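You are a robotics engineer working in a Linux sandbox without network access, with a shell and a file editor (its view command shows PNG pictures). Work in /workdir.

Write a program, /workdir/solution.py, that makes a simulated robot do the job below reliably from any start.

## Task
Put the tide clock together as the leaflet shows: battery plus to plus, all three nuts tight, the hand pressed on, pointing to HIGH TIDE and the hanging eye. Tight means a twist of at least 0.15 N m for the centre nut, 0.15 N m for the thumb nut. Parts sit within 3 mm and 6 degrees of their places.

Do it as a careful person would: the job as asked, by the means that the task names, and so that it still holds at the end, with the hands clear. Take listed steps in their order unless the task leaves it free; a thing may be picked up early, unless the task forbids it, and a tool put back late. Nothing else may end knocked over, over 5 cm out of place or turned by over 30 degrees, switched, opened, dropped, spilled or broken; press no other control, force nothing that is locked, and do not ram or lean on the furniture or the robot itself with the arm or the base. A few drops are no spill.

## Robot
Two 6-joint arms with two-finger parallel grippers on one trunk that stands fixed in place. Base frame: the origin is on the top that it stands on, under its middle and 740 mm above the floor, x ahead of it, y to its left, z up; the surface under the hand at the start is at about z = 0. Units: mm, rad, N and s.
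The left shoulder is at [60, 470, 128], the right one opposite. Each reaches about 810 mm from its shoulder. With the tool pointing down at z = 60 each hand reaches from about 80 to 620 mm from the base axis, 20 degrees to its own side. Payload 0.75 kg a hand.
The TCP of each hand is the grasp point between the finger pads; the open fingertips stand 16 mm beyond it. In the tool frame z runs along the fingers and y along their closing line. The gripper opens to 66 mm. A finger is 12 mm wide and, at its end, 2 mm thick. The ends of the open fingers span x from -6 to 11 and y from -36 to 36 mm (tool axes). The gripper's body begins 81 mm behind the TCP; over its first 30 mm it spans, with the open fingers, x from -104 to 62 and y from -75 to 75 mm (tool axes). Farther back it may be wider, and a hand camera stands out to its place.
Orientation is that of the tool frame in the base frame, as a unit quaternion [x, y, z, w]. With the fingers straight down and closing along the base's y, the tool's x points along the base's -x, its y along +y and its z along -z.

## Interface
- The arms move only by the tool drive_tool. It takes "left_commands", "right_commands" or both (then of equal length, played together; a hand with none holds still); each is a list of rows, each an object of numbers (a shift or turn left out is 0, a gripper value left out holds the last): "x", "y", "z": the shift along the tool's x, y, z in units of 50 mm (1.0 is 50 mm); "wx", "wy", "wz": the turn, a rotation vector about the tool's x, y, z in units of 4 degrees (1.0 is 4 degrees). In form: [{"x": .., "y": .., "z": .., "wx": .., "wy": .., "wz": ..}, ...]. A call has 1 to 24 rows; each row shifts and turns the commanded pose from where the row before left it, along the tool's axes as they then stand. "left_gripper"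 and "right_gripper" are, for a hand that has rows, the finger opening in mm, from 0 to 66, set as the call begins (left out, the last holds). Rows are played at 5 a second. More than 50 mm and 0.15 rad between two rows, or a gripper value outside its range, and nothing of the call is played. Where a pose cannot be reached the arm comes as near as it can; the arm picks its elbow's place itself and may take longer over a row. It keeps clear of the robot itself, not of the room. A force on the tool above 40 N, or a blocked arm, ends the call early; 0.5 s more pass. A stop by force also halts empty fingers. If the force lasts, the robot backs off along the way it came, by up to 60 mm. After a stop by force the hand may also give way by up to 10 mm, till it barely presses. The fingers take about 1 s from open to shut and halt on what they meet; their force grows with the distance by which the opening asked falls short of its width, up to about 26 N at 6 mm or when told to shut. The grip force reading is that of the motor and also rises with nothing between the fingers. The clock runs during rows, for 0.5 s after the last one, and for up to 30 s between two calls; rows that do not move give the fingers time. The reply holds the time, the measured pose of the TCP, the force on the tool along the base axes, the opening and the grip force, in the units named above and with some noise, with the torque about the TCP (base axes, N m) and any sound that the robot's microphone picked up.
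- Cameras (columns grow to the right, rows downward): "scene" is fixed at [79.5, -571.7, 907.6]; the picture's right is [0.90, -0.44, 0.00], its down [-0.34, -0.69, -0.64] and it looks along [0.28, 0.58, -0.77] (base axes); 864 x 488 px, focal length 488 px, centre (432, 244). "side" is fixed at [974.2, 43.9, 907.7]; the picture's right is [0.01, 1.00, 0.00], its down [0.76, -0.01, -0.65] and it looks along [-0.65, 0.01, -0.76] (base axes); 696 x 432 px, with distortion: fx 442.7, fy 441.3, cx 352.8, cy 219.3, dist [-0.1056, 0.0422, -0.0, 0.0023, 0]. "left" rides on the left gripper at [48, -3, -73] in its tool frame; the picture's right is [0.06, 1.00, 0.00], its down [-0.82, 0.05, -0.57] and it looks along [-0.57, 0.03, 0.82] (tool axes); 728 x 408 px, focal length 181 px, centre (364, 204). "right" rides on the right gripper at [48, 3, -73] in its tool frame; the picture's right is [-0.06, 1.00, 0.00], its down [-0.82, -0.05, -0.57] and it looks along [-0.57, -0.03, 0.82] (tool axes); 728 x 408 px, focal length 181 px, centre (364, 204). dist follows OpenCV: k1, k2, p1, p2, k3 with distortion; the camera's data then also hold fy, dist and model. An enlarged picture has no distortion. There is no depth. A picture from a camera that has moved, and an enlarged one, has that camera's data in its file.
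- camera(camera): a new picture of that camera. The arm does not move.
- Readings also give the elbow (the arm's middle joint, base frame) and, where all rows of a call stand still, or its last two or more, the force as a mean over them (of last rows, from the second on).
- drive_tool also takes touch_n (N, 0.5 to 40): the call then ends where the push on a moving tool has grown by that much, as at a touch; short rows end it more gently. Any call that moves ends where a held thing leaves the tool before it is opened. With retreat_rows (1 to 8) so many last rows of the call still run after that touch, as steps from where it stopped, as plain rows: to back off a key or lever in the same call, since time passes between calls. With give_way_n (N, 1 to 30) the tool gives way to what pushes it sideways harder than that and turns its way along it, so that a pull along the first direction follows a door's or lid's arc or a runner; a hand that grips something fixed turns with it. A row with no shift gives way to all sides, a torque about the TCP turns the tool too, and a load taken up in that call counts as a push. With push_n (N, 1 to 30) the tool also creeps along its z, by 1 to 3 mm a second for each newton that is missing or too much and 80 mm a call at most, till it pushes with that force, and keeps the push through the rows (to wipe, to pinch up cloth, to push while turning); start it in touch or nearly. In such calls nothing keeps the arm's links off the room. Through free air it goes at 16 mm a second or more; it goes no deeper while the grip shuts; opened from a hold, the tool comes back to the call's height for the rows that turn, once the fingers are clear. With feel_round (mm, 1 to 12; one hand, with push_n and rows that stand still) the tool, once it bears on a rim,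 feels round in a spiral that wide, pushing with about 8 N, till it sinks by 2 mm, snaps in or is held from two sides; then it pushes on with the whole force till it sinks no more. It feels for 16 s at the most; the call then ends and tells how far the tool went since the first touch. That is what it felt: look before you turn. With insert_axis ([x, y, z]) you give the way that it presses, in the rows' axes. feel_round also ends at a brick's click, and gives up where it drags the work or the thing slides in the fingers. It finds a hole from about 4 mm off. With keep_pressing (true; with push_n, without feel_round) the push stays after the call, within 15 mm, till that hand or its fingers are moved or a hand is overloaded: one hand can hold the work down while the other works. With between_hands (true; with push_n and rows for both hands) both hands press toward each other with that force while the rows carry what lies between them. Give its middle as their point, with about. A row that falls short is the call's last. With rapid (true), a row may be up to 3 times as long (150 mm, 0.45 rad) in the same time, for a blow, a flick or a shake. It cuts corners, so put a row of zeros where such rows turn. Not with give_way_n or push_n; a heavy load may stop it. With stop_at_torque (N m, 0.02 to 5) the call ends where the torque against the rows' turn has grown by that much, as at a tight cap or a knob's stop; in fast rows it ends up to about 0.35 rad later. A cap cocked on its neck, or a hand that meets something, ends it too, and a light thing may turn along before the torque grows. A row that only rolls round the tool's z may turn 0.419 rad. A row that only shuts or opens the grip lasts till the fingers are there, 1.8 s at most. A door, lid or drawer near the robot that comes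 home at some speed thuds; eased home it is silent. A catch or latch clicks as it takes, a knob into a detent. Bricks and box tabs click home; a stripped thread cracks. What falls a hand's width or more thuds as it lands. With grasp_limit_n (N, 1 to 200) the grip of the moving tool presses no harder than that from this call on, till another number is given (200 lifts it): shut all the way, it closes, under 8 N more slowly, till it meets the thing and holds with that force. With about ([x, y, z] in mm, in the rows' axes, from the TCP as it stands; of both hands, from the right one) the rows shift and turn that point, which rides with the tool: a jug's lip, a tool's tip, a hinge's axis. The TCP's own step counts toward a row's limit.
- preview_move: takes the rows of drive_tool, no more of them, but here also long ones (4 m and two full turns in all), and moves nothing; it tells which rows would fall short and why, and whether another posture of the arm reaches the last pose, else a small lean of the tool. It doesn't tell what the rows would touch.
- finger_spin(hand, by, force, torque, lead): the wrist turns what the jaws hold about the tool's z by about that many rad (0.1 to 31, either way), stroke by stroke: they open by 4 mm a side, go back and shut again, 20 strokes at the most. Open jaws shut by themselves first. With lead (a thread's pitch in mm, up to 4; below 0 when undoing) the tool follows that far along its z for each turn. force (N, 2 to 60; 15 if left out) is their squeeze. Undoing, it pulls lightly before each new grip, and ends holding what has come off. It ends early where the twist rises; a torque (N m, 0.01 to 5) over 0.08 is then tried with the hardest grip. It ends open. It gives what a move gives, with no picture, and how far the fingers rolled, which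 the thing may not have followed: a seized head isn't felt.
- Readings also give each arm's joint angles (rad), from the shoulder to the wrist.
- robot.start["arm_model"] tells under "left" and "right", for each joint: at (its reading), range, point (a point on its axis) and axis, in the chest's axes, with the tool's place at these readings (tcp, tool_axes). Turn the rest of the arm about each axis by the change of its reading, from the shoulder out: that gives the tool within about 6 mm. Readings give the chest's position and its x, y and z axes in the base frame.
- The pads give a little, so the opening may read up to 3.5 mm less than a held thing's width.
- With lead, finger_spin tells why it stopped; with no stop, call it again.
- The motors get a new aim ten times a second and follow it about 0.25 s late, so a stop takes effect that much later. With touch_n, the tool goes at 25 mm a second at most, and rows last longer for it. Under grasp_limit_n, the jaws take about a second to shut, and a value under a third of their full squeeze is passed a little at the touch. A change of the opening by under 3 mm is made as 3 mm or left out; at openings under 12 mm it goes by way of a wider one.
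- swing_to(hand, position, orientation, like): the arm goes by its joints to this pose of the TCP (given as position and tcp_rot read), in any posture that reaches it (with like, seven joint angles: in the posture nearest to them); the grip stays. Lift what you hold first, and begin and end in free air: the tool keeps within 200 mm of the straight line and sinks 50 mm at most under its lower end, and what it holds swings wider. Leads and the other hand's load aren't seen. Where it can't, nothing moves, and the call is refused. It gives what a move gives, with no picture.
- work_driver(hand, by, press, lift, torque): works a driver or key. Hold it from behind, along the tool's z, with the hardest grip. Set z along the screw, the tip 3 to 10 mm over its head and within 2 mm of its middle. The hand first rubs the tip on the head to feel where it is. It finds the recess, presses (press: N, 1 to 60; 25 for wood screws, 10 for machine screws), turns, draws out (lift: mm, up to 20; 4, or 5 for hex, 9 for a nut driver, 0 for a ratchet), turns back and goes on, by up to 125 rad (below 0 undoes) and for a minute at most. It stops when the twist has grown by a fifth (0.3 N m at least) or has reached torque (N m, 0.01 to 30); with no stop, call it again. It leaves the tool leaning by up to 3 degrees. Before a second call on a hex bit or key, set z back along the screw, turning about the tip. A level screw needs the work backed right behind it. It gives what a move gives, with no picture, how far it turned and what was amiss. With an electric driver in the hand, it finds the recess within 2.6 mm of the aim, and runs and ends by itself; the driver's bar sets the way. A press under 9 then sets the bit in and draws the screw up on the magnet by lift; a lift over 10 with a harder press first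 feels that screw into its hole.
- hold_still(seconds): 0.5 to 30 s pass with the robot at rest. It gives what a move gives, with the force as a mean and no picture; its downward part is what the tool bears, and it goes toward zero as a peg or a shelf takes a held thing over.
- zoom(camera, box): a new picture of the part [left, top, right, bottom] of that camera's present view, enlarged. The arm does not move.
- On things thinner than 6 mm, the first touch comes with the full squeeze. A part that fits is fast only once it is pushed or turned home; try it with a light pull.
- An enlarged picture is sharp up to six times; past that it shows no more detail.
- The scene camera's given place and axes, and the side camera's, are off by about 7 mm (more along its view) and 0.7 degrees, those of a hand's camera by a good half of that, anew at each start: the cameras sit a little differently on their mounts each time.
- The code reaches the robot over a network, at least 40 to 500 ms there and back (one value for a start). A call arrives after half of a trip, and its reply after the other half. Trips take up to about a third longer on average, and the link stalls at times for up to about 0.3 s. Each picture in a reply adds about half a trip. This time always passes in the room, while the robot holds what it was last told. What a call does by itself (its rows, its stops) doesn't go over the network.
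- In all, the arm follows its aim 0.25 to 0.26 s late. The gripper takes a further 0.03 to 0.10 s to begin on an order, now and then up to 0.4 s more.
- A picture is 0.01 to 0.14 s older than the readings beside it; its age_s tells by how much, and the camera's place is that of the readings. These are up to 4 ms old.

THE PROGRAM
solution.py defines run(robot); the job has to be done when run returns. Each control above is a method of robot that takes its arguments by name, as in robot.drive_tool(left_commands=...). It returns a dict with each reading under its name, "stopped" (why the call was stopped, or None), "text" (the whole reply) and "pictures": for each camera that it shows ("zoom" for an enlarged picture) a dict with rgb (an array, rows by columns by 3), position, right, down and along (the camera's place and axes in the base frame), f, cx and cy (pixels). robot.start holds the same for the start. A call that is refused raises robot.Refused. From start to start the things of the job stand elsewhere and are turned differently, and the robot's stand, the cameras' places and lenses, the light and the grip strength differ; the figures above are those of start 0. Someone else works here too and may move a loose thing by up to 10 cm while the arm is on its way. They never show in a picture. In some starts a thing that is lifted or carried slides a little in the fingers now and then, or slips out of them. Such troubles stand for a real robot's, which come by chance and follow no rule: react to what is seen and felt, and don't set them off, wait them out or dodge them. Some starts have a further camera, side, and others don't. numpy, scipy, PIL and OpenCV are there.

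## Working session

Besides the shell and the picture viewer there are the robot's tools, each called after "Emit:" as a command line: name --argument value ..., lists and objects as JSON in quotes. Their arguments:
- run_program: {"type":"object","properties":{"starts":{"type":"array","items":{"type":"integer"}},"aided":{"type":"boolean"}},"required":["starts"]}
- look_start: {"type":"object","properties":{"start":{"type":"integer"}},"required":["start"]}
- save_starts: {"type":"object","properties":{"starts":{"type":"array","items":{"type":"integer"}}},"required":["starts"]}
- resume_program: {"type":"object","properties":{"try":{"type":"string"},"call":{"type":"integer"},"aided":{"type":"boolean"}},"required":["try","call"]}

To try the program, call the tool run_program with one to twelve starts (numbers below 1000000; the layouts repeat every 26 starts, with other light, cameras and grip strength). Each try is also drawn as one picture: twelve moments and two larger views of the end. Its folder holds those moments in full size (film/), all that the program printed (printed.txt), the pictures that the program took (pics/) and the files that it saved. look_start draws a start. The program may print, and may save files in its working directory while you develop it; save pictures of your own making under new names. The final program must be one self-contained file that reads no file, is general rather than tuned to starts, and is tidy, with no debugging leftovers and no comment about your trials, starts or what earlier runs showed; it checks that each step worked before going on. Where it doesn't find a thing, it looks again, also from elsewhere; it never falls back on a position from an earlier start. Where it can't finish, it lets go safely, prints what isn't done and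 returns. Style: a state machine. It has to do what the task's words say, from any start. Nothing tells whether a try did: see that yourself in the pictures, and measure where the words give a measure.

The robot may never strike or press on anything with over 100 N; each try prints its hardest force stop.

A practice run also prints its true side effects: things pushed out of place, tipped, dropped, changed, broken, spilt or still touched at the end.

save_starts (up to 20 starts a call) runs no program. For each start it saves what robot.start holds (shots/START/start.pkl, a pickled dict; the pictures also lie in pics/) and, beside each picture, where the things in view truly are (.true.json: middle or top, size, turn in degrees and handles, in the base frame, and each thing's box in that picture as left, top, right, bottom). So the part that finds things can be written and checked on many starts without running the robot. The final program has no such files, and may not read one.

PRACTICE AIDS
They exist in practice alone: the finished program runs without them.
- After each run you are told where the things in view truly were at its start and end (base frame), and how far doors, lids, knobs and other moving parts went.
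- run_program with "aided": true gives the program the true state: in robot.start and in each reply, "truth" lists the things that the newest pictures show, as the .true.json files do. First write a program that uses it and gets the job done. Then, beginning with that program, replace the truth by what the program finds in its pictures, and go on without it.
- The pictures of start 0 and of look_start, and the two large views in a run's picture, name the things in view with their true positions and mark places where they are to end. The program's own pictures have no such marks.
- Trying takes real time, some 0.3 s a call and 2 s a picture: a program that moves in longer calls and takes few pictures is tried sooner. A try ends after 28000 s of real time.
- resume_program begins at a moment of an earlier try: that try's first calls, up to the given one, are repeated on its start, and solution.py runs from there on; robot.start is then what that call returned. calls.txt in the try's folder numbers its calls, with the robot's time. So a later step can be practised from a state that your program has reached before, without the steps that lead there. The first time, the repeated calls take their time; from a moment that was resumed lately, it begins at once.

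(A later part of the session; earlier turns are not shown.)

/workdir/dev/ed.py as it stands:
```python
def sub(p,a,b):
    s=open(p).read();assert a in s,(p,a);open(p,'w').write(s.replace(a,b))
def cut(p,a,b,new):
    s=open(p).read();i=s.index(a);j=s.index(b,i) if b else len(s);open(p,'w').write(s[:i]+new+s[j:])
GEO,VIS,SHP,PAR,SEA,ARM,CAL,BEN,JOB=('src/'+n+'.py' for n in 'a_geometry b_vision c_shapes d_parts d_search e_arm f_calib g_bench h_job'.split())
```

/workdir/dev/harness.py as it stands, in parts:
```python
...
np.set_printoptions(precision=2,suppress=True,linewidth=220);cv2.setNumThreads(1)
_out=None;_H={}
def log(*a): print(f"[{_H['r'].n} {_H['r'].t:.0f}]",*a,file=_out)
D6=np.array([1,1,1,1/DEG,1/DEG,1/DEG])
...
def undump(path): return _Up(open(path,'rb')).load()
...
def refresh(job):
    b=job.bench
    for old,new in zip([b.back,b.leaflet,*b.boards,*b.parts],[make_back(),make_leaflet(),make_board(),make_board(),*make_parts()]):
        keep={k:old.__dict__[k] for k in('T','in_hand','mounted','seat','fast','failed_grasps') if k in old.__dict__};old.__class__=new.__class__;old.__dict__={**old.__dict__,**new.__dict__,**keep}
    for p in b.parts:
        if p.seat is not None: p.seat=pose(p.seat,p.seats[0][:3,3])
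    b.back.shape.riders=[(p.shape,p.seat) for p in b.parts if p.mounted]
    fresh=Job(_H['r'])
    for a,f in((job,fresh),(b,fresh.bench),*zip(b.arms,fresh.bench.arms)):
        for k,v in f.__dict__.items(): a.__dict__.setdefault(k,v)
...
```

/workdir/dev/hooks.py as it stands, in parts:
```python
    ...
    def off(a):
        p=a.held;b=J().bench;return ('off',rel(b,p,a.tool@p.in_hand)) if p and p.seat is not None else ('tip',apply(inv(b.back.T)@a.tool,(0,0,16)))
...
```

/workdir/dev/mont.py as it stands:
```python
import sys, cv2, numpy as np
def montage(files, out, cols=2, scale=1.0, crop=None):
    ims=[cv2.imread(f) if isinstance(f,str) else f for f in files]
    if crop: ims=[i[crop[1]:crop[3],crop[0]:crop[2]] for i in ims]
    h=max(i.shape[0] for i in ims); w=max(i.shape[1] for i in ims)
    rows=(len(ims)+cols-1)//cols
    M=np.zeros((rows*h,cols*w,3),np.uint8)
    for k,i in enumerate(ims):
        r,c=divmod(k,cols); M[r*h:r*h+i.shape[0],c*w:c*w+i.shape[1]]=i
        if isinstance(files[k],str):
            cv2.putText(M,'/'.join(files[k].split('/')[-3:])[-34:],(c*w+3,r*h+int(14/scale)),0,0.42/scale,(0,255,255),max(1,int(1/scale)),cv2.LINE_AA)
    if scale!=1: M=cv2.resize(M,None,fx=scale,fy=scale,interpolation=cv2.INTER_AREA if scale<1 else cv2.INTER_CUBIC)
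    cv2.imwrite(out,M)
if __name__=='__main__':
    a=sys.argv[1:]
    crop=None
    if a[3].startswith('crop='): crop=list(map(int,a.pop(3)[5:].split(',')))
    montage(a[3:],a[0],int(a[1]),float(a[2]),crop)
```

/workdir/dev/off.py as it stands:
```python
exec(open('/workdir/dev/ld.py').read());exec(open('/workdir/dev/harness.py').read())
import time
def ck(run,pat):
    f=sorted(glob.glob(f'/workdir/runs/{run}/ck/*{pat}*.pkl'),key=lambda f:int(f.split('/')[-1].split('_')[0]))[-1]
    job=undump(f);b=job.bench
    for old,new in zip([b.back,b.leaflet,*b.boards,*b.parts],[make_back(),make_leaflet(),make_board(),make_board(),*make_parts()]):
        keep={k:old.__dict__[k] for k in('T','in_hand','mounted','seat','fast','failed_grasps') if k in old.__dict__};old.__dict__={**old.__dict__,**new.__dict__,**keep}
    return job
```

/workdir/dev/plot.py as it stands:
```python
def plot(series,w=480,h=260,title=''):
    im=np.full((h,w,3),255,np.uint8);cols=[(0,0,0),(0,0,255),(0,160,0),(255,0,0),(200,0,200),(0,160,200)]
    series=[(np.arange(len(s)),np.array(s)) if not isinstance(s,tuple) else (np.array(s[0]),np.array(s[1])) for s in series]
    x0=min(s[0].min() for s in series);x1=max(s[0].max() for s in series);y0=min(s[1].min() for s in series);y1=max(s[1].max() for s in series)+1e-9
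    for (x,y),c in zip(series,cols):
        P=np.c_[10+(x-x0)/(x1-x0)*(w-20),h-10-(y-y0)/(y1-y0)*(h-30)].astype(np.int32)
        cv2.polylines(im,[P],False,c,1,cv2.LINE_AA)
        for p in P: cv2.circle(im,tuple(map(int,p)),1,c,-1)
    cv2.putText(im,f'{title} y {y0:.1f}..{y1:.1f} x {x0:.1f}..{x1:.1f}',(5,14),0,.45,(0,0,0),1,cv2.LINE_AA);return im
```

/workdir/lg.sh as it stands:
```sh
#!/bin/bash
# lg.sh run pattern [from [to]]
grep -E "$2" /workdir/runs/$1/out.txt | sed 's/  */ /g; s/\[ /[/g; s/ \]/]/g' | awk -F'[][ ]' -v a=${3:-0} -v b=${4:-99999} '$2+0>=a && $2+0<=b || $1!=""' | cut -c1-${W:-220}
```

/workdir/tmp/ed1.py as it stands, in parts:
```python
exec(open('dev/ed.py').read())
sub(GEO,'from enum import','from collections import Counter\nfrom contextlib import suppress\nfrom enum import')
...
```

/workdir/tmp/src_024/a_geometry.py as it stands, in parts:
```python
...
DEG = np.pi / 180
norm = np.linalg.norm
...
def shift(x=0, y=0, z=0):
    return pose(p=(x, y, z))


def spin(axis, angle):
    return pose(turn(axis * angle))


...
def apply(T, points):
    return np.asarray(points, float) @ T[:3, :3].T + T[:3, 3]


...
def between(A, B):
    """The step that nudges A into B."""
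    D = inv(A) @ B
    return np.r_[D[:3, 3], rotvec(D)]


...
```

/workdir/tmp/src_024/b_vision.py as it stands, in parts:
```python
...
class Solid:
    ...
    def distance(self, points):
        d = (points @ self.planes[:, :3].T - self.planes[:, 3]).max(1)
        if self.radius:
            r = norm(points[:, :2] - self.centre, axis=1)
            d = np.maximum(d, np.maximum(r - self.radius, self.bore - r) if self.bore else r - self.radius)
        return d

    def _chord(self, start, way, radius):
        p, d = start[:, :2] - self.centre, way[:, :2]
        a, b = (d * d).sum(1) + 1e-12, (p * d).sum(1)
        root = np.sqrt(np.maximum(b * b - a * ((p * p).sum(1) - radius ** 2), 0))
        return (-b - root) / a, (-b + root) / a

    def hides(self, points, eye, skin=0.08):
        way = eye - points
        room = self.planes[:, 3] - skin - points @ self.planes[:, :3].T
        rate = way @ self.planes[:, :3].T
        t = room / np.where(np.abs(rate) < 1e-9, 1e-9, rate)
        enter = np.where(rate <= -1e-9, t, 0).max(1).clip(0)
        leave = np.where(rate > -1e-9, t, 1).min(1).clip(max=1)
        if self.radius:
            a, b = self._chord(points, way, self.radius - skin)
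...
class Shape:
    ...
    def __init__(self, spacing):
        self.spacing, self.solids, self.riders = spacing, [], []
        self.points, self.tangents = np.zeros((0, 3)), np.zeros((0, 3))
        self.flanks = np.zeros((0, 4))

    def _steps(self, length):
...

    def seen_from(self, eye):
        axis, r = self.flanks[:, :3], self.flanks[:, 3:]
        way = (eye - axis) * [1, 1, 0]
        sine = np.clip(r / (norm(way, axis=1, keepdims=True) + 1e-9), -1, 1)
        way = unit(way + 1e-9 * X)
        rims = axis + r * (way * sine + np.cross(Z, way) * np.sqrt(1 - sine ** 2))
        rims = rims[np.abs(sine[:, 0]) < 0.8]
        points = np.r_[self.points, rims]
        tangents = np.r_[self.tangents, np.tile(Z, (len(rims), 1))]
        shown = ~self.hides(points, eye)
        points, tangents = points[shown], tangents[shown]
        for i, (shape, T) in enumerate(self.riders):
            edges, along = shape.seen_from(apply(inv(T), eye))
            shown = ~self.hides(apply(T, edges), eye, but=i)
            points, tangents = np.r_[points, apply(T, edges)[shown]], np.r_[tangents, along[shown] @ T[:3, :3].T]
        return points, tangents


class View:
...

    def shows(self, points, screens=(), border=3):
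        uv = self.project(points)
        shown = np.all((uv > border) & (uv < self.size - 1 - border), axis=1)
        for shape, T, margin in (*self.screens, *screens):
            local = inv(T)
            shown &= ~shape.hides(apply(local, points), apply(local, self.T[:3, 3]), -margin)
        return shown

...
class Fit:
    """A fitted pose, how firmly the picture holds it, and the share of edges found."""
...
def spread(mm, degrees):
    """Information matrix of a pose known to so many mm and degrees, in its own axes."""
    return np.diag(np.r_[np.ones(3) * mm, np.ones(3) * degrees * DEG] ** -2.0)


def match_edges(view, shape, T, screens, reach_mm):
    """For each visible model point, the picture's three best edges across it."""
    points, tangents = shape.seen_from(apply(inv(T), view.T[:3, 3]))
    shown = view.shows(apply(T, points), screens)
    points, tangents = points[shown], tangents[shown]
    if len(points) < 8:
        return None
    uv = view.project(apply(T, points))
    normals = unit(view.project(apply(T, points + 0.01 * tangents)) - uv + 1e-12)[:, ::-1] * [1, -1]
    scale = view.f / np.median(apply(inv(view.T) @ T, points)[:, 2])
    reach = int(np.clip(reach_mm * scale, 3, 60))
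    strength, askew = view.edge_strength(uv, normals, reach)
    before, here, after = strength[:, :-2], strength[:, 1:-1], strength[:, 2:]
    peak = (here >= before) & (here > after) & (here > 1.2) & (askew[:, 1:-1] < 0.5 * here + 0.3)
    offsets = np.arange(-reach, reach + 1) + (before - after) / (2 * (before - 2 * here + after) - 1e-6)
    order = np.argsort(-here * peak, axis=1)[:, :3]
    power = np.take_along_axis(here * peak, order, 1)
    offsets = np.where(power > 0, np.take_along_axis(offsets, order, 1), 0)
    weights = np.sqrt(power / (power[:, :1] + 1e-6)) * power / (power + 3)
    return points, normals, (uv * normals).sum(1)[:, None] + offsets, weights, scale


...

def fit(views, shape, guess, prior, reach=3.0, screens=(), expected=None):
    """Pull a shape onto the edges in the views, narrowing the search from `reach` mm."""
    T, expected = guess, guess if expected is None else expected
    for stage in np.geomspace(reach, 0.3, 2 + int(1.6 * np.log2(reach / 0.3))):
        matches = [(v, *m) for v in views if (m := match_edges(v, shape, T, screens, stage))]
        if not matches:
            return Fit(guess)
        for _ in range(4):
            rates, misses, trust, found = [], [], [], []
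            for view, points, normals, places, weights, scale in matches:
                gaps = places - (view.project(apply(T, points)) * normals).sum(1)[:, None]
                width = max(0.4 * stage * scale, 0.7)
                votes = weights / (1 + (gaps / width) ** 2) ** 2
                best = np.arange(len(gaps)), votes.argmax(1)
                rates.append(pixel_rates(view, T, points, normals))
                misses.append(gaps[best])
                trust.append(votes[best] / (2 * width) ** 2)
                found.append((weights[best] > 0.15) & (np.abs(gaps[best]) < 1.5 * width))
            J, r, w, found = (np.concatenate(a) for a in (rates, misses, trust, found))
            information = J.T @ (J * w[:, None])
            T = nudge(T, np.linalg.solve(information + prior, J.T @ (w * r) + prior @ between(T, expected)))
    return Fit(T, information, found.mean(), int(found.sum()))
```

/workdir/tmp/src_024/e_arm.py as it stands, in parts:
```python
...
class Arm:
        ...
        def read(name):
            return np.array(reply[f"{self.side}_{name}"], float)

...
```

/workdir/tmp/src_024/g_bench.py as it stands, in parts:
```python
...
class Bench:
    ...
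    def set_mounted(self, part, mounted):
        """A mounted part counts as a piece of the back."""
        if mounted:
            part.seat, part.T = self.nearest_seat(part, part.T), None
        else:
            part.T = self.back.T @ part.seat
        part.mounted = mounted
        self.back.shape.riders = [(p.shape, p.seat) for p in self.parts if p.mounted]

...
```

```bash
cd /workdir && cat dev/ld.py && cat > dev/t_track.py <<'EOF'
exec(open('/workdir/dev/off.py').read())
import re
def cases(runs):
    for run in runs:
        cks=sorted(glob.glob(f'/workdir/runs/{run}/ck/*.pkl'),key=lambda f:int(f.split('/')[-1].split('_')[0]))
        for l in open(f'/workdir/runs/{run}/out.txt'):
            if 'glance back' in l:
                n=int(l[1:].split()[0]);V,name,g,T=undump(f'/workdir/runs/{run}/d/{n}_gl.pkl')
                f=[c for c in cks if int(c.split('/')[-1].split('_')[0])<n][-1]
                job=undump(f);yield run,n,V,job.bench.back,g,T
if __name__=='__main__':
    import cProfile,pstats
    C=[c for c in cases(['024_start27']) if c[1]==629]
    run,n,V,back,g,T=C[0]
    prior=spread((10,10,.3),(.1,.1,8))
    pr=cProfile.Profile();pr.enable()
    for r in (3.5,6,10,15):
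        f=fit(V,back.shape,g,prior,r);print(r,between(g,f.T)*D6,f.share,f.count)
    pr.disable();pstats.Stats(pr).sort_stats('cumtime').print_stats(12)
EOF
python3 dev/t_track.py | cut -c1-150 | grep -v '^$'
```

```text
import sys,pickle,glob
sys.path.insert(0,'/workdir/dev')
for f in sorted(glob.glob('/workdir/src/*.py')): exec(compile(open(f).read(),f,'exec'))
np.set_printoptions(precision=2,suppress=True,linewidth=200)
from mont import montage
exec(open('/workdir/dev/viz.py').read())
exec(open('/workdir/dev/plot.py').read())
3.5 [-0.01  1.1  -0.09  0.01 -0.    1.24] 0.21155943293347873 194
6 [ 0.52  1.29 -0.06 -0.    0.01  1.73] 0.20152505446623092 185
10 [-0.14  4.72  0.01 -0.1  -0.06  3.57] 0.6401308615049073 587
15 [-0.14  4.72  0.01 -0.1  -0.06  3.56] 0.64340239912759 590
         365089 function calls (363049 primitive calls) in 1.357 seconds
   Ordered by: cumulative time
   List reduced from 188 to 12 due to restriction <12>
   ncalls  tottime  percall  cumtime  percall filename:lineno(function)
        4    0.012    0.003    1.356    0.339 /workdir/src/b_vision.py:220(fit)
       36    0.010    0.000    1.283    0.036 /workdir/src/b_vision.py:190(match_edges)
 2448/684    0.018    0.000    1.030    0.002 /workdir/src/b_vision.py:99(hides)
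   288/36    0.020    0.000    1.006    0.028 /workdir/src/b_vision.py:108(seen_from)
    10260    0.280    0.000    0.975    0.000 /workdir/src/b_vision.py:25(hides)
    42916    0.547    0.000    0.547    0.000 {method 'reduce' of 'numpy.ufunc' objects}
     6876    0.155    0.000    0.301    0.000 /workdir/src/b_vision.py:19(_chord)
    10260    0.004    0.000    0.175    0.000 {method 'max' of 'numpy.ndarray' objects}
    10260    0.004    0.000    0.175    0.000 {method 'min' of 'numpy.ndarray' objects}
    20956    0.007    0.000    0.152    0.000 {method 'sum' of 'numpy.ndarray' objects}
```

```bash
cd /workdir && python3 - <<'EOF'
exec(open('dev/ed.py').read())
cut(VIS,'''    def _chord(self''','''        if self.radius:
            a, b = self._chord''','''    def _chord(self, start, way, radius):
        (x, y), (dx, dy) = (start[:, :2] - self.centre).T, way[:, :2].T
        a, b = dx * dx + dy * dy + 1e-12, x * dx + y * dy
        root = np.sqrt(np.maximum(b * b - a * (x * x + y * y - radius ** 2), 0))
        return (-b - root) / a, (-b + root) / a

    def hides(self, points, eye, skin=0.08):
        way, normals = eye - points, self.planes[:, :3]
        room = self.planes[:, 3:] - skin - normals @ points.T
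        rate = normals @ way.T
        t = room / np.where(np.abs(rate) < 1e-9, 1e-9, rate)
        enter = np.where(rate <= -1e-9, t, 0).max(0).clip(0)
        leave = np.where(rate > -1e-9, t, 1).min(0).clip(max=1)
''')
sub(VIS,'''        self.flanks = np.zeros((0, 4))
''','''        self.flanks, self.last_eye, self.last_seen = np.zeros((0, 4)), 0 * Z, None

    def carry(self, riders):
        self.riders, self.last_eye = riders, 0 * Z
''')
sub(VIS,'''    def seen_from(self, eye):
''','''    def seen_from(self, eye):
        """The points and tangents of the edges that an eye can see."""
        if norm(eye - self.last_eye) > 0.02 * norm(eye):
            self.last_eye, self.last_seen = eye, self._trace(eye)
        return self.last_seen

    def _trace(self, eye):
''')
sub(VIS,'def shows(self, points, screens=(), border=3):','def shows(self, points, border=3):')
sub(VIS,'in (*self.screens, *screens):','in self.screens:')
sub(VIS,'def match_edges(view, shape, T, screens, reach_mm):','def match_edges(view, shape, T, reach_mm):')
sub(VIS,'view.shows(apply(T, points), screens)','view.shows(apply(T, points))')
sub(VIS,'reach=3.0, screens=(), expected=None','reach=3.0, expected=None')
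sub(VIS,'match_edges(v, shape, T, screens, stage)','match_edges(v, shape, T, stage)')
sub(BEN,'self.back.shape.riders = [(p.shape, p.seat) for p in self.parts if p.mounted]','self.back.shape.carry([(p.shape, p.seat) for p in self.parts if p.mounted])')
sub('dev/harness.py','b.back.shape.riders=[(p.shape,p.seat) for p in b.parts if p.mounted]','b.back.shape.carry([(p.shape,p.seat) for p in b.parts if p.mounted])')
sub('dev/harness.py','_out=None;','Shape.last_eye=0*Z\n_out=None;')
EOF
grep -n "screens" src/*.py | grep -v b_vision
cat > dev/t_track2.py <<'EOF'
__name__='x';exec(open('/workdir/dev/t_track.py').read())
rng=np.random.default_rng(1)
def track(V,shape,T):
    prior=spread((10,10,.3),(.1,.1,8))
    best=Fit(T)
    for _ in range(3):
        fits=[fit(V,shape,best.T,prior,r) for r in (3.5,10,25)]
        f=max(fits,key=lambda f:f.count)
        if f.count<1.05*best.count: break
        best=f
        if f is fits[0]: break
    return best
for run,n,V,back,g,T in cases(['024_start27','024_start29']):
    t0=time.process_time()
    ref=track(V,back.shape,T);row=[]
    for mm,deg in ((3,2),(6,5),(6,5),(12,8),(20,10),(35,15)):
        a=rng.uniform(0,6.28);G=shift(mm*np.cos(a),mm*np.sin(a))@ref.T@spin(Z,deg*DEG*rng.choice([-1,1]))
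        f=track(V,back.shape,G);d=between(ref.T,f.T)*D6
        ok=norm(d[:2])<.6 and abs(d[5])<.6
        row.append('ok' if ok else f'({f.share:.2f} {norm(d[:2]):.1f} {d[5]:.1f})')
    print(run[-2:],n,round(ref.share,2),ref.count,(between(T,ref.T)*D6)[[0,1,5]].round(1),*row,f'{(time.process_time()-t0)/7:.1f}s')
EOF
python3 dev/t_track2.py
```

```text
src/e_arm.py:332:        view.screens = [(view.fingers, view.tool, 1.0 if self.errors.any() else 8.0)]
src/f_calib.py:19:    view.screens = []
src/g_bench.py:53:            view.screens = view.screens[:1] + covers
src/g_bench.py:56:                view.screens.append((held.shape, view.tool @ held.in_hand, 1.5))
27 91 0.91 459 [0. 0. 0.] ok ok ok ok ok (0.19 32.8 -15.6) 0.3s
27 108 0.91 647 [ 0.  0. -0.] ok ok ok ok ok (0.16 33.8 -20.2) 0.4s
27 127 0.86 603 [ 0.  0. -0.] ok ok ok ok ok (0.22 32.2 27.0) 0.4s
27 146 0.78 521 [ 0. -0.  0.] ok ok ok ok ok (0.17 35.0 18.4) 0.4s
27 157 0.75 484 [-0. -0. -0.] ok ok ok ok ok (0.17 32.1 -9.6) 0.4s
27 176 0.82 99 [ 0. -0.  0.] (0.75 2.4 -2.3) (0.75 2.4 -2.3) ok (0.75 2.4 -2.3) (0.26 22.8 10.0) (0.22 32.8 -18.6) 0.2s
27 193 0.78 260 [-0. -0.  0.] ok ok ok ok ok (0.11 35.5 -14.0) 0.3s
27 241 0.67 487 [ 0.  0. -0.] ok ok ok ok (0.20 20.9 2.3) (0.17 24.5 -19.6) 0.4s
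27 280 0.82 608 [ 0. -0. -0.] ok ok ok ok (0.19 18.3 -4.2) (0.19 35.5 11.0) 0.4s
27 322 0.83 514 [ 0.  0. -0.] ok ok ok ok (0.13 21.2 -4.7) (0.16 21.2 -2.4) 0.4s
27 342 0.8 561 [0. 0. 0.] ok ok ok ok ok (0.12 34.8 15.5) 0.4s
27 351 0.75 531 [ 0. -0.  0.] ok ok ok ok (0.14 21.9 10.3) (0.14 34.1 18.1) 0.4s
27 369 0.78 600 [ 0.  0. -0.] ok ok ok ok (0.14 20.8 2.0) (0.14 28.6 -9.3) 0.4s
27 389 0.81 626 [-0.1  0.  -0.1] ok ok ok ok (0.19 17.5 -9.0) (0.13 35.4 -18.2) 0.4s
27 409 0.79 180 [ 0.  -0.  -0.2] ok ok ok ok (0.26 20.4 10.1) (0.25 34.8 15.5) 0.2s
27 437 0.72 425 [ 0.  0. -0.] ok ok ok (0.22 13.7 5.4) (0.24 17.0 6.1) (0.27 34.4 -13.9) 0.4s
27 459 0.64 605 [-0. -0. -0.] ok ok ok (0.54 0.1 13.1) (0.28 19.7 -16.6) (0.21 31.9 -21.3) 0.5s
27 523 0.71 462 [-0.   0.  -0.1] ok ok ok ok (0.22 19.6 10.1) (0.18 32.7 -11.9) 0.3s
27 567 0.63 553 [ 0. -0.  0.] ok ok ok ok (0.18 18.5 -7.3) (0.14 34.1 15.0) 0.4s
27 629 0.65 592 [-0.1  0.   3.6] ok ok ok ok (0.12 19.2 5.4) (0.11 35.1 15.2) 0.5s
29 91 0.85 325 [ 0. -0.  0.] ok ok ok ok ok (0.13 35.3 -14.4) 0.3s
29 111 0.86 582 [ 0.  0. -0.] ok ok ok ok ok (0.32 15.0 -1.5) 0.4s
29 132 0.91 675 [ 0.  0. -0.] ok ok ok ok ok ok 0.4s
29 151 0.66 415 [ 0.  0. -0.] ok ok ok ok ok (0.16 29.2 20.3) 0.4s
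29 164 0.71 445 [ 0. -0. -0.] ok ok ok ok ok (0.21 36.9 3.1) 0.4s
29 183 0.78 40 [-0.  0. -0.] (0.81 2.3 5.0) (0.63 1.7 -5.0) (0.82 0.0 -5.0) (0.65 1.7 -8.0) (0.60 1.9 -8.4) (0.00 35.0 -15.0) 0.2s
29 202 0.77 245 [-0. -0.  0.] ok ok ok ok (0.22 19.7 -0.6) (0.18 35.2 -16.5) 0.3s
29 222 0.65 392 [-0.  0. -0.] ok ok ok ok ok (0.17 31.3 13.3) 0.4s
29 256 0.79 564 [-0.  0.  0.] ok ok ok ok (0.17 17.8 -10.6) (0.23 28.1 -23.5) 0.4s
29 272 0.85 261 [ 0. -0.  0.] ok ok ok ok ok (0.21 29.4 19.7) 0.3s
29 294 0.75 520 [-0.  0. -0.] ok ok ok ok (0.30 21.2 -17.7) (0.16 34.3 19.0) 0.4s
29 339 0.74 459 [ 0. -0. -0.] ok ok ok ok (0.14 20.0 10.7) (0.15 24.6 13.5) 0.4s
29 359 0.71 322 [-0. -0. -0.] ok ok ok ok (0.15 19.5 9.2) (0.16 33.7 11.9) 0.3s
29 378 0.76 578 [0. 0. 0.] ok ok ok ok ok (0.17 33.2 -12.3) 0.4s
29 398 0.77 564 [ 0. -0. -0.] ok ok ok ok (0.18 19.3 -8.6) (0.16 31.9 -20.8) 0.4s
29 419 0.81 146 [ 0.  0. -0.] ok ok ok ok ok (0.22 17.0 27.5) 0.3s
29 439 0.76 400 [-0.  0. -0.] ok ok ok ok (0.20 19.5 13.5) (0.18 28.7 17.4) 0.4s
29 499 0.17 26 [-0.2 -0.2 -0.6] (0.17 4.1 -2.7) (0.35 6.3 -13.1) (0.19 5.8 8.3) (0.61 21.5 -7.4) (0.27 18.5 12.2) (0.28 35.7 -14.2) 0.2s
```

```bash
cd /workdir && W=150 ./lg.sh 024_start26 '.' 452 484 | grep -v "^\[.*grip" | head -60
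```

```text
[452 881] stage sink tip [2.11 -2.26 71.62] [0.4 -0.1 8.9]
[453 882] stage bear tip [2.13 -2.48 71.62] [-0.7 2. 11.2]
[454 884] stage bear tip [2.15 -2.6 71.53] [1.3 -1.6 19.5]
[455 885] stage bear tip [2.11 -2.71 71.52] [0.8 -1.5 22.4]
[456 886] stage bear tip [2.12 -2.75 71.53] [1.1 -1.5 29.]
[457 888] stage bear tip [1.99 -2.73 71.51] [2.8 -2.6 30.1]
[458 889] stage bear tip [2. -2.63 71.51] [-0.5 -0.4 24.9]
[459 890] stage bear tip [1.9 -2.63 71.51] [0.2 1.5 32.6]
[459 890] bear 31.0 tip [1.9 -2.63 71.51] F [0.2 1.5 32.6] Mz 0.0 lag 3 w 0.0 
[464 896] glance back True 0.86 657 [-0.74 -0.61 -0.12 0. 0. 0.15]
[464 896] ===== LOCATE hand cpu 103
[468 901] inspect hand [336.33 107.8 61.39 1.72 0.] marks [0.69 0.69] [[345, 106, 67, -88]] off [-0.13 0.42 0.14 0. 0. -0.26] [[341, 106, 35, -88]]
[468 901] ===== CHECK hand cpu 105
[468 901] ===== CHOOSE hand cpu 105
[468 901] ===== LOCATE rim cpu 105
[473 912] inspect rim [364.31 -147.24 8.23 90.46 0.] marks [0.91 0.91] [[360, -149, 27, -180]]
[473 912] ===== CHECK rim cpu 108
[473 912] ===== PLAN_PICK rim cpu 108
[473 912] plan rim direct 3.02 right lean 20 19.5 [336.47 107.39 18.26 -178.01 0.]
[473 912] ===== PICK rim cpu 112
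[475 921] glance rim True 0.97 358 [-0.19 0.11 0.13 0. 0. -0.13]
[477 926] descend right [2.52 -0.12 0.35 0.13 0.25 -0.31] F [0.2 0.7 1.7]
[478 928] descend right [-1.09 -0.57 1.13 0.22 0.25 0.32] F [-0.4 1.3 1.9]
[479 932] descend right [1.15 -0.36 0.12 -0.33 -0.12 -0.06] F [0.3 1.2 2.2]
[482 935] load rim 0.8 change [1.91 4.42 -3.84 -1.1 -4.27 -1.3] vs plan [3.3 -0.54 -1.86 -3.21 -0.81 2.77] w 3.2
[482 935] ===== CARRY rim cpu 112
[484 940] load rim 0.87 change [0.07 -0.06 -0.24 -0.04 -0.23 0.18] vs plan [3.45 -0.65 -1.86 -3.48 -0.86 2.67] w 3.2
```

```bash
cd /workdir && for s in 26 27 28 29; do echo == $s; W=250 ./lg.sh 024_start$s 'inspect.*off' | sed -E 's/inspect ([a-z ]+) \[.*marks (\[[^]]*\]).*off/\1 \2/' | cut -c1-110; done
```

```text
== 26
[113 250] battery [0.39 0.71] [-0.02 0.05 -0.29 0. -0. 0.01] [[345, 102, 35, -88]]
[134 282] battery [0.73 0.75] [0.15 -0.06 -0.16 0. -0. 0.33] [[345, 102, 35, -88]]
[181 368] movement [0.62 0.63] [0.02 -0.26 -0.06 0. 0. 0.23] [[341, 106, 35, -88]]
[217 422] dial [0.94 0.94] [-0.52 -0.85 -0.01 0. 0. 0.47] [[341, 106, 35, -88]]
[310 632] dial [0.92 0.92] [0.19 -0.27 -0.21 0. 0. 1.3] [[341, 106, 35, -88]]
[314 639] centre nut [0.71 0.74] [0.13 -0.14 1.01 0. 0. -0.9] [[341, 106, 35, -88]]
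[333 670] dial [0.92 0.92] [-0.19 -0.13 -0.39 0. 0. 1.01] [[341, 106, 35, -88]]
[337 677] centre nut [0.73 0.74] [-0.09 0.24 1.14 0. 0. -1.08] [[341, 106, 35, -88]]
[367 726] centre nut [0.83 0.83] [-0.14 0.03 0.1 0. 0. 3.22] [[341, 106, 35, -88]]
[388 762] centre nut [0.8 0.8] [-0.28 0.15 -0.26 0. 0. 5.13] [[341, 106, 35, -88]]
[447 870] hand [0.7 0.7] [-0.22 0.08 -0.15 0. 0. -0.03] [[341, 106, 35, -88]]
[468 901] hand [0.69 0.69] [-0.13 0.42 0.14 0. 0. -0.26] [[341, 106, 35, -88]]
== 27
[112 247] battery [0.74 0.76] [0.36 0.42 0.33 -0. -0. 0.56] [[265, 37, 35, -91]]
[131 274] battery [0.57 0.6] [0.05 0.54 0.74 -0. -0. 0.49] [[265, 37, 35, -91]]
[161 324] movement [0.6 0.6] [0.62 0.15 0.06 0. 0. -0.12] [[265, 37, 35, -91]]
[197 378] dial [0.94 0.94] [0.56 -0.49 0.29 0. 0. -0.41] [[265, 37, 35, -91]]
[285 592] dial [0.92 0.92] [-0.07 0.33 -0.46 0. 0. -1.61] [[263, 39, 35, -93]]
[289 599] centre nut [0.71 0.71] [-0.04 0.55 0.69 0. 0. -4.78] [[263, 39, 35, -93]]
[326 657] centre nut [0.79 0.8] [0.19 0.55 -0.31 0. 0. -2.4] [[263, 40, 35, -93]]
[373 730] hand [0.75 0.76] [0.27 0.26 0.27 0. 0. 0.66] [[263, 40, 35, -93]]
[393 760] hand [0.75 0.75] [0.37 0.46 0.02 0. 0. -0.31] [[263, 40, 35, -93]]
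[442 856] rim [0.89 0.89] [0.64 0.78 0.23 0. 0. -0.3] [[263, 40, 35, -93]]
[527 1052] thumb nut [0.69 0.72] [-0.07 -0.58 0.19 0. 0. -5.39] [[267, 33, 35, -98]]
[634 1299] thumb nut [0.68 0.68] [-4.12 0.32 0.49 0. 0. 5.08] [[267, 39, 35, -95]]
== 28
[121 265] battery [0.8 0.8] [-0.18 0.24 -0.09 0. -0. -0.07] [[304, 99, 35, -90]]
[142 298] battery [0.78 0.78] [0.19 -0.04 0.39 -0. -0. -0.16] [[304, 99, 35, -90]]
[177 359] movement [0.68 0.68] [-0.04 -0.66 0.28 0. 0. 0.05] [[304, 99, 35, -90]]
[228 437] dial [0.9 0.9] [-0.39 -1.05 0.06 0. 0. 0.45] [[304, 99, 35, -90]]
[287 572] dial [0.92 0.92] [-0.46 -0.47 -0.07 0. 0. 0.01] [[301, 100, 35, -91]]
[291 578] centre nut [0.65 0.66] [-0.25 -0.32 0.64 0. 0. -2.05] [[301, 100, 35, -91]]
[310 609] dial [0.92 0.92] [-0.36 -0.24 0.08 0. 0. -0.04] [[301, 100, 35, -91]]
[314 616] centre nut [0.72 0.73] [-0.32 0.07 0.88 0. 0. -0.16] [[301, 100, 35, -91]]
[350 672] centre nut [0.76 0.79] [0.36 -0.16 -0.24 0. 0. 5.11] [[301, 100, 35, -91]]
[425 774] hand [0.6 0.6] [-0.04 0.08 0.3 0. 0. -0.38] [[301, 100, 35, -91]]
[444 802] hand [0.71 0.71] [0.4 0.48 -0.23 0. 0. -0.06] [[301, 100, 35, -91]]
[484 875] rim [0.91 0.91] [-0.35 0.45 -0.42 0. 0. 0.14] [[301, 101, 35, -91]]
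[593 1106] thumb nut [0.74 0.76] [-0.09 -0.64 0.3 0. 0. -2.92] [[299, 101, 35, -93]]
[622 1151] thumb nut [0.77 0.77] [-0.08 -0.09 0.1 0. 0. -3.41] [[299, 100, 35, -93]]
[738 1398] thumb nut [0.62 0.65] [-0.54 0.17 0.88 0. 0. -3.9] [[298, 102, 35, -92]]
== 29
[115 256] battery [0.27 0.77] [0.43 -0.07 -0.2 0. -0. 0.14] [[338, 134, 35, -96]]
[136 291] battery [0.73 0.75] [0.29 0.05 0.1 -0. -0. 0.21] [[338, 134, 35, -96]]
[168 353] movement [0.52 0.55] [-0.33 -0.06 1.62 0. 0. 0.15] [[338, 134, 35, -96]]
[206 415] dial [0.91 0.91] [0.99 -0.21 -0.03 0. 0. -0.07] [[338, 134, 35, -96]]
[261 537] dial [0.88 0.88] [0.4 -0.15 0.15 0. 0. -4.52] [[338, 135, 35, -96]]
[276 559] dial [0.9 0.9] [0.09 0.28 0.36 0. 0. 0.34] [[338, 135, 35, -96]]
[280 566] centre nut [0.65 0.68] [0.18 -0.12 1.68 0. 0. -6.51] [[338, 135, 35, -96]]
[299 598] dial [0.9 0.91] [-0.59 0.21 -0.16 0. 0. -0.49] [[338, 135, 35, -96]]
[303 605] centre nut [0.54 0.55] [-0.27 -0.12 1.05 0. 0. -7.44] [[338, 135, 35, -96]]
[343 672] centre nut [0.57 0.6] [0.43 -0.31 0.21 0. 0. 7.18] [[338, 135, 35, -96]]
[382 739] hand [0.57 0.57] [0.06 -0.03 0.15 0. 0. 0.25] [[338, 135, 35, -96]]
[402 770] hand [0.68 0.68] [0.19 -0.22 0.1 0. 0. 0.92] [[338, 134, 35, -96]]
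```

```bash
cd /workdir && W=150 ./lg.sh 024_start26 '.' 485 535 | grep -v "^\[.*grip" | head -70
```

```text
[485 940] glance back True 0.69 360 [-0.18 0.59 -0.27 0. 0. -0.03]
[485 940] ===== INSERT rim cpu 120
[486 952] descend right [8.37 4.16 11.4 -0.66 1.17 0.48] F [0.5 1.4 -1.]
[487 955] descend right [-1.58 -0.76 -1.98 -0.12 0.05 -0.07] F [0.7 1.5 -1.2]
[488 958] descend right [1.25 0.61 -0.24 0.15 0.11 0.09] F [0. 1.6 -1.3]
[489 961] descend right [-0.94 0.08 -0.07 0.01 0.01 -0.19] F [0.5 0.7 -2.]
[490 964] descend right [-0.24 -0.56 -0.1 -0.2 0.13 0.02] F [1.2 0.2 -2.5]
[491 964] load rim 0.79 change [0.17 0.12 -0.25 0.09 -0.16 -0.34] vs plan [3.24 -0.58 -1.69 -3.52 -0.76 3.04] w 3.2
[491 964] stage0 off [0.27 0.05 27.3 -0.23 0.35 -0.3] [1.2 0.2 -2.5]
[492 965] stage sink off [0.78 0.9 21.58 -0.21 0.27 -0.2] [-0.7 3.2 -0.8]
[493 966] stage sink off [1.12 1.77 18.89 0.01 0.09 -0.13] [0.1 1.1 7.]
[494 966] load rim 0.85 change [-1.78 0.34 3.43 0.11 3.65 -5.41] vs plan [-1.38 0.25 -0.13 1.74 -0.4 6.91] w 3.0
[495 969] ===== CARRY rim cpu 122
[497 971] TROUBLE the rim isn't to be seen in the fingers
[497 971] ===== RECOVER rim cpu 123
[498 973] ===== CARRY rim cpu 123
[500 974] TROUBLE the rim isn't to be seen in the fingers
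[500 974] ===== RECOVER rim cpu 124
[501 976] ===== CARRY rim cpu 125
[503 979] load rim 0.52 change [1.66 0.2 -1.17 -0.75 -2.64 -0.8] vs plan [-1.67 -0.1 -1.26 -0.43 -1.3 8.54] w 3.2
[504 979] glance back True 0.67 303 [0.71 -0.31 0.02 0. 0. -0.09]
[504 979] ===== INSERT rim cpu 134
[505 991] descend right [3.09 0.22 8.95 -0.49 0.94 -0.05] F [2.5 4.5 -2.5]
[506 994] descend right [4.35 0.77 8.97 -0.58 0.5 0.05] F [1.7 4.9 -0.4]
[507 997] descend right [-2.18 -0.24 -5.23 0.15 -0.48 -0.03] F [1.3 3.6 -2.3]
[508 1000] descend right [-3.39 -0.27 -8.79 0.31 -0.59 -0.05] F [0.6 1.9 -2.4]
[509 1003] descend right [-2.94 -0.95 -6.7 0.51 -0.52 -0.27] F [0.8 1.4 -2.1]
[510 1006] descend right [-1.49 -1.16 -4.75 0.15 -0.3 0.05] F [0.3 1.7 -1.3]
[511 1009] descend right [-0.73 -0.02 -2.03 0.23 -0.37 0.03] F [0.6 0.7 -1.9]
[512 1009] load rim 0.88 change [0.12 -3.16 -1.79 -4.23 -0.74 0.6] vs plan [-0.56 -0.43 -0.01 -1.01 -5.59 8.23] w 3.0
[513 1012] descend right [-1.27 0.84 -1.36 0.01 -0.27 0.09] F [0.3 1.9 -2.5]
[514 1016] descend right [-0.23 0.2 -0.84 0.04 -0.13 0.03] F [-0.2 1.2 -0.7]
[515 1016] load rim 0.88 change [0.08 0. -0.01 0.09 -0.02 0.09] vs plan [-0.56 -0.36 -0.03 -1.07 -5.5 8.15] w 3.0
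[515 1016] stage0 off [-1.23 0.05 28.36 0.04 0. 0.06] [-0.2 1.2 -0.7]
[516 1017] stage sink off [0.01 0.06 23.28 0.03 -0.01 0.08] [0.5 1.3 -1.3]
[517 1018] stage sink off [0.33 0.78 19.92 0.18 -0.12 0.03] [-0.9 0.4 4.8]
[518 1018] load rim 0.87 change [-0.7 -0.04 1.21 -0.44 1.33 -0.19] vs plan [-0.48 -0.04 -0.01 0.29 -5.85 7.94] w 3.0
[519 1020] ===== CARRY rim cpu 135
[521 1022] load rim 0.9 change [0.54 -0.58 -1.03 -0.61 -1.09 0.19] vs plan [-0.35 -0.33 0.05 -0.76 -6.54 8.07] w 3.0
[522 1022] glance back True 0.73 405 [-1.24 -1.36 0.38 0. 0. 0.94]
[522 1022] ===== INSERT rim cpu 136
[523 1025] descend right [9.59 5.71 25.01 -1.49 2.19 0.14] F [3.4 9. 2.2]
[524 1028] descend right [4.35 0.68 10.71 -0.77 0.88 0.2] F [4.3 10.9 -2.3]
[525 1030] < drive_tool {'stopped': 'stopped in row 7 (right hand): the arm was blocked'}
[525 1030] TROUBLE the right arm was stopped: stopped in row 7 (right hand): the arm was blocked; the commanded pose is now the measured one
[525 1030] ===== RECOVER rim cpu 136
[526 1031] ===== CARRY rim cpu 137
[529 1034] load rim 0.9 change [0.03 -0.99 -0.03 -1.74 -0.01 -0.08] vs plan [-0.08 -0.26 0.14 -0.63 -8.27 8.17] w 3.0
[530 1034] glance back True 0.75 419 [-0.2 -0.46 -0.53 0. 0. 0.04]
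[530 1034] ===== INSERT rim cpu 137
[531 1038] descend right [3. 3.23 11.14 -0.93 1.21 0.06] F [-1.2 -2.8 -2.8]
[532 1041] descend right [2.01 0.37 10.93 -0.43 0.38 -0.14] F [2.6 8.7 -1.]
[533 1044] descend right [4.45 0.95 6.46 -0.4 0.84 0.17] F [0.5 4.3 -2.5]
[534 1047] descend right [-0.91 -0.6 -4.94 0.03 -0.16 0.23] F [1.4 4.5 -2.]
[535 1050] descend right [-0.9 -0.48 -5.03 0.42 -0.32 0.16] F [0.5 2.5 -2.4]
```

```bash
cd /workdir && W=130 ./lg.sh 024_start27 'plan|descend|load|stage|TROUBLE' 398 437; echo; W=130 ./lg.sh 024_start29 'plan|descend|load|stage|TROUBLE|grip' 402 440
```

```text
[398 771] plan rim direct 0.14 right lean 0 19.5 [262.99 41.02 17.85 -2.47 0.]
[402 781] descend right [-1.69 0.3 1.03 -0.34 -0.19 0.16] F [0.2 1.5 2.4]
[403 784] descend right [0.27 0. -0.14 0.17 0.21 -0.02] F [0.8 0.6 1.4]
[406 787] load rim 0.97 change [-0.52 0.06 -0.75 -0.25 -0.54 0.98] vs plan [-0.68 0.14 -0.91 0.72 -0.55 -0.91] w 3.4
[408 791] load rim 0.62 change [0.68 0.38 -2.38 -0.59 0.42 -1.06] vs plan [-1.01 0.07 1.32 0.9 0.14 0.16] w 3.1
[410 796] descend right [1.35 0.14 6.54 0.49 0.92 0.08] F [0.6 1.2 -2.5]
[411 798] descend right [-0.86 0.22 0.38 0.05 -0.13 0.08] F [0.6 2.4 -2.5]
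[412 801] descend right [0.65 -0.17 0.47 0.07 -0.07 -0.08] F [0.2 1.1 -1.8]
[413 804] descend right [-0.68 0.41 -0.02 -0.16 0. 0.18] F [0. 1. -1.6]
[414 807] descend right [0.21 -0.01 0.87 0.02 0.01 -0.19] F [0.6 0.6 -2.4]
[415 807] load rim 0.63 change [-3.68 1.19 2.55 2.03 5.28 -1.99] vs plan [1.05 -0.17 3.57 -4.04 2.86 2.17] w 3.1
[416 812] descend right [0.15 0.88 -0.39 -0.18 -0.17 -0.44] F [0.4 1.1 -0.9]
[417 814] descend right [-0.57 0.71 0.17 -0.08 0.23 0.06] F [-0.1 1.2 -0.7]
[418 817] descend right [0.18 -1.18 -0.73 -0.07 -0.12 0.18] F [0.7 1.4 -1.2]
[419 820] descend right [-0.38 0.93 1.44 -0.04 0.15 0.05] F [0.5 1.4 0.7]
[420 823] descend right [-0.64 0.87 -0.25 -0.03 -0.23 0.03] F [-0.9 1.4 -0.8]
[421 826] descend right [0. 0.05 0.79 -0.08 0.24 0.01] F [0.5 1.8 -0.7]
[422 826] load rim 0.75 change [2.6 -0.86 -1.17 -1.18 -3.38 -0.29] vs plan [1.18 -0.28 1.92 -0.93 1.09 2.45] w 3.1
[423 830] descend right [0.34 -0.8 1.78 0.27 0.23 0.09] F [-0.6 1.2 -1.5]
[424 832] descend right [-0.33 0.09 0.28 0.02 -0.1 -0.16] F [0.6 2.2 -1.1]
[425 832] load rim 0.89 change [0.86 -0.54 -0.95 -1.08 -1.45 -0.02] vs plan [1.18 0.05 1.26 0.84 0.71 2.46] w 3.1
[425 832] stage0 off [0.98 -0.33 26.25 -1.03 -1.54 0.13] [0.6 2.2 -1.1]
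[426 834] stage sink off [1.32 0.18 21.31 -0.87 -1.61 0.23] [-0.3 1.2 -1.1]
[427 835] stage sink off [0.84 0.35 14.68 -1.04 -1.47 0.39] [0.4 1.4 -2.2]
[428 836] stage sink off [0.59 0.39 9.82 -0.94 -1.51 0.49] [0.2 1.4 -2.]
[429 837] stage sink off [0.57 0.2 3.91 -0.96 -1.5 0.49] [0.4 2.1 -2.2]
[430 838] stage sink off [1.08 0.47 0.41 -0.86 -1.6 0.4] [1.1 0.9 -0.2]
[431 840] stage sink off [1.39 1.4 -1.3 -0.49 -1.68 0.4] [0.2 -0.6 12.]
[432 840] load rim 0.77 change [-1.7 -0.16 1.44 0.6 2.07 0.68] vs plan [1.1 -0.24 1.53 -0.98 1.88 1.8] w 3.1

[407 780] plan rim direct 4.02 right lean 32 19.5 [340.02 136.22 18.17 -6.4 0.]
[410 793] grip 20 19.6
[411 796] descend right [0.1 -0.14 2.47 0.03 -0.17 0.26] F [1.4 0.4 2.2]
[412 799] descend right [-0.29 -0.52 0.55 -0.27 0.15 -0.09] F [1.5 1. 2.1]
[413 800] grip 0 2.8
[415 803] load rim 0.81 change [-1.29 -3.47 0.11 -0.26 0.14 3.75] vs plan [-0.17 -0.57 -1.33 -1.76 0.26 -2.74] w 2.8
[418 810] load rim 0.81 change [0.18 -0.14 0.03 -0.08 -0.33 -0.02] vs plan [-0.24 -0.55 -1.67 -1.47 0.18 -2.89] w 2.8
[420 814] descend right [4.72 0.79 5.38 0.23 1.02 -0.37] F [1.1 3.2 0.3]
[421 817] descend right [4.26 -0.59 3.8 0.27 0.69 -0.44] F [-0.1 2.3 -1.5]
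[422 820] descend right [1.51 0.15 1.72 -0.08 0.3 -0.11] F [1.2 1.6 -2.]
[423 823] descend right [1.37 0.49 0.84 -0.07 0.16 -0.05] F [1.7 1.5 -2.1]
[424 826] descend right [0.87 -1.47 0.46 0.18 0.19 -0.12] F [0.7 2. -1.9]
[425 829] descend right [0.68 1.15 -0.14 -0.02 0.13 -0.07] F [0.7 2.1 -1.8]
[426 832] descend right [0.51 0.14 0.02 -0.03 -0.09 0.01] F [1.3 0.7 -1.3]
[427 832] load rim 0.81 change [0.07 0.06 -0.02 0.28 -0.09 0.03] vs plan [-0.12 -0.62 -1.65 -1.53 -0.1 -2.9] w 2.8
[427 832] stage0 off [-0.25 -0.19 27.21 0.37 -0.11 0.04] [1.3 0.7 -1.3]
[428 834] stage sink off [-0.2 -0.39 22.08 0.33 -0.13 0.11] [0.6 1.1 -1.6]
[429 835] stage sink off [-0.16 -0.62 17.02 0.33 -0.07 0.1] [1.3 1.9 -1.6]
[430 836] stage sink off [0.02 -0.45 11.86 0.32 -0.02 0.17] [0.4 1.1 -1.7]
[431 837] stage sink off [0.19 -0.22 5.28 0.24 -0.07 0.16] [0.4 1.4 -0.9]
[432 838] stage sink off [0.33 -0.24 0.91 0.41 -0.15 0.17] [0.7 0.7 1.3]
[433 840] stage sink off [0.55 0.27 0.53 0.5 -0.3 0.24] [-3.1 -6.1 8.]
[434 840] load rim 0.72 change [-0.39 -0.44 0.27 -0.37 0.28 0.3] vs plan [-0.29 -0.56 -1.81 -1.76 0.36 -3.11] w 2.8
[436 843] grip 15 14.7
[438 846] grip 66 66.0
```

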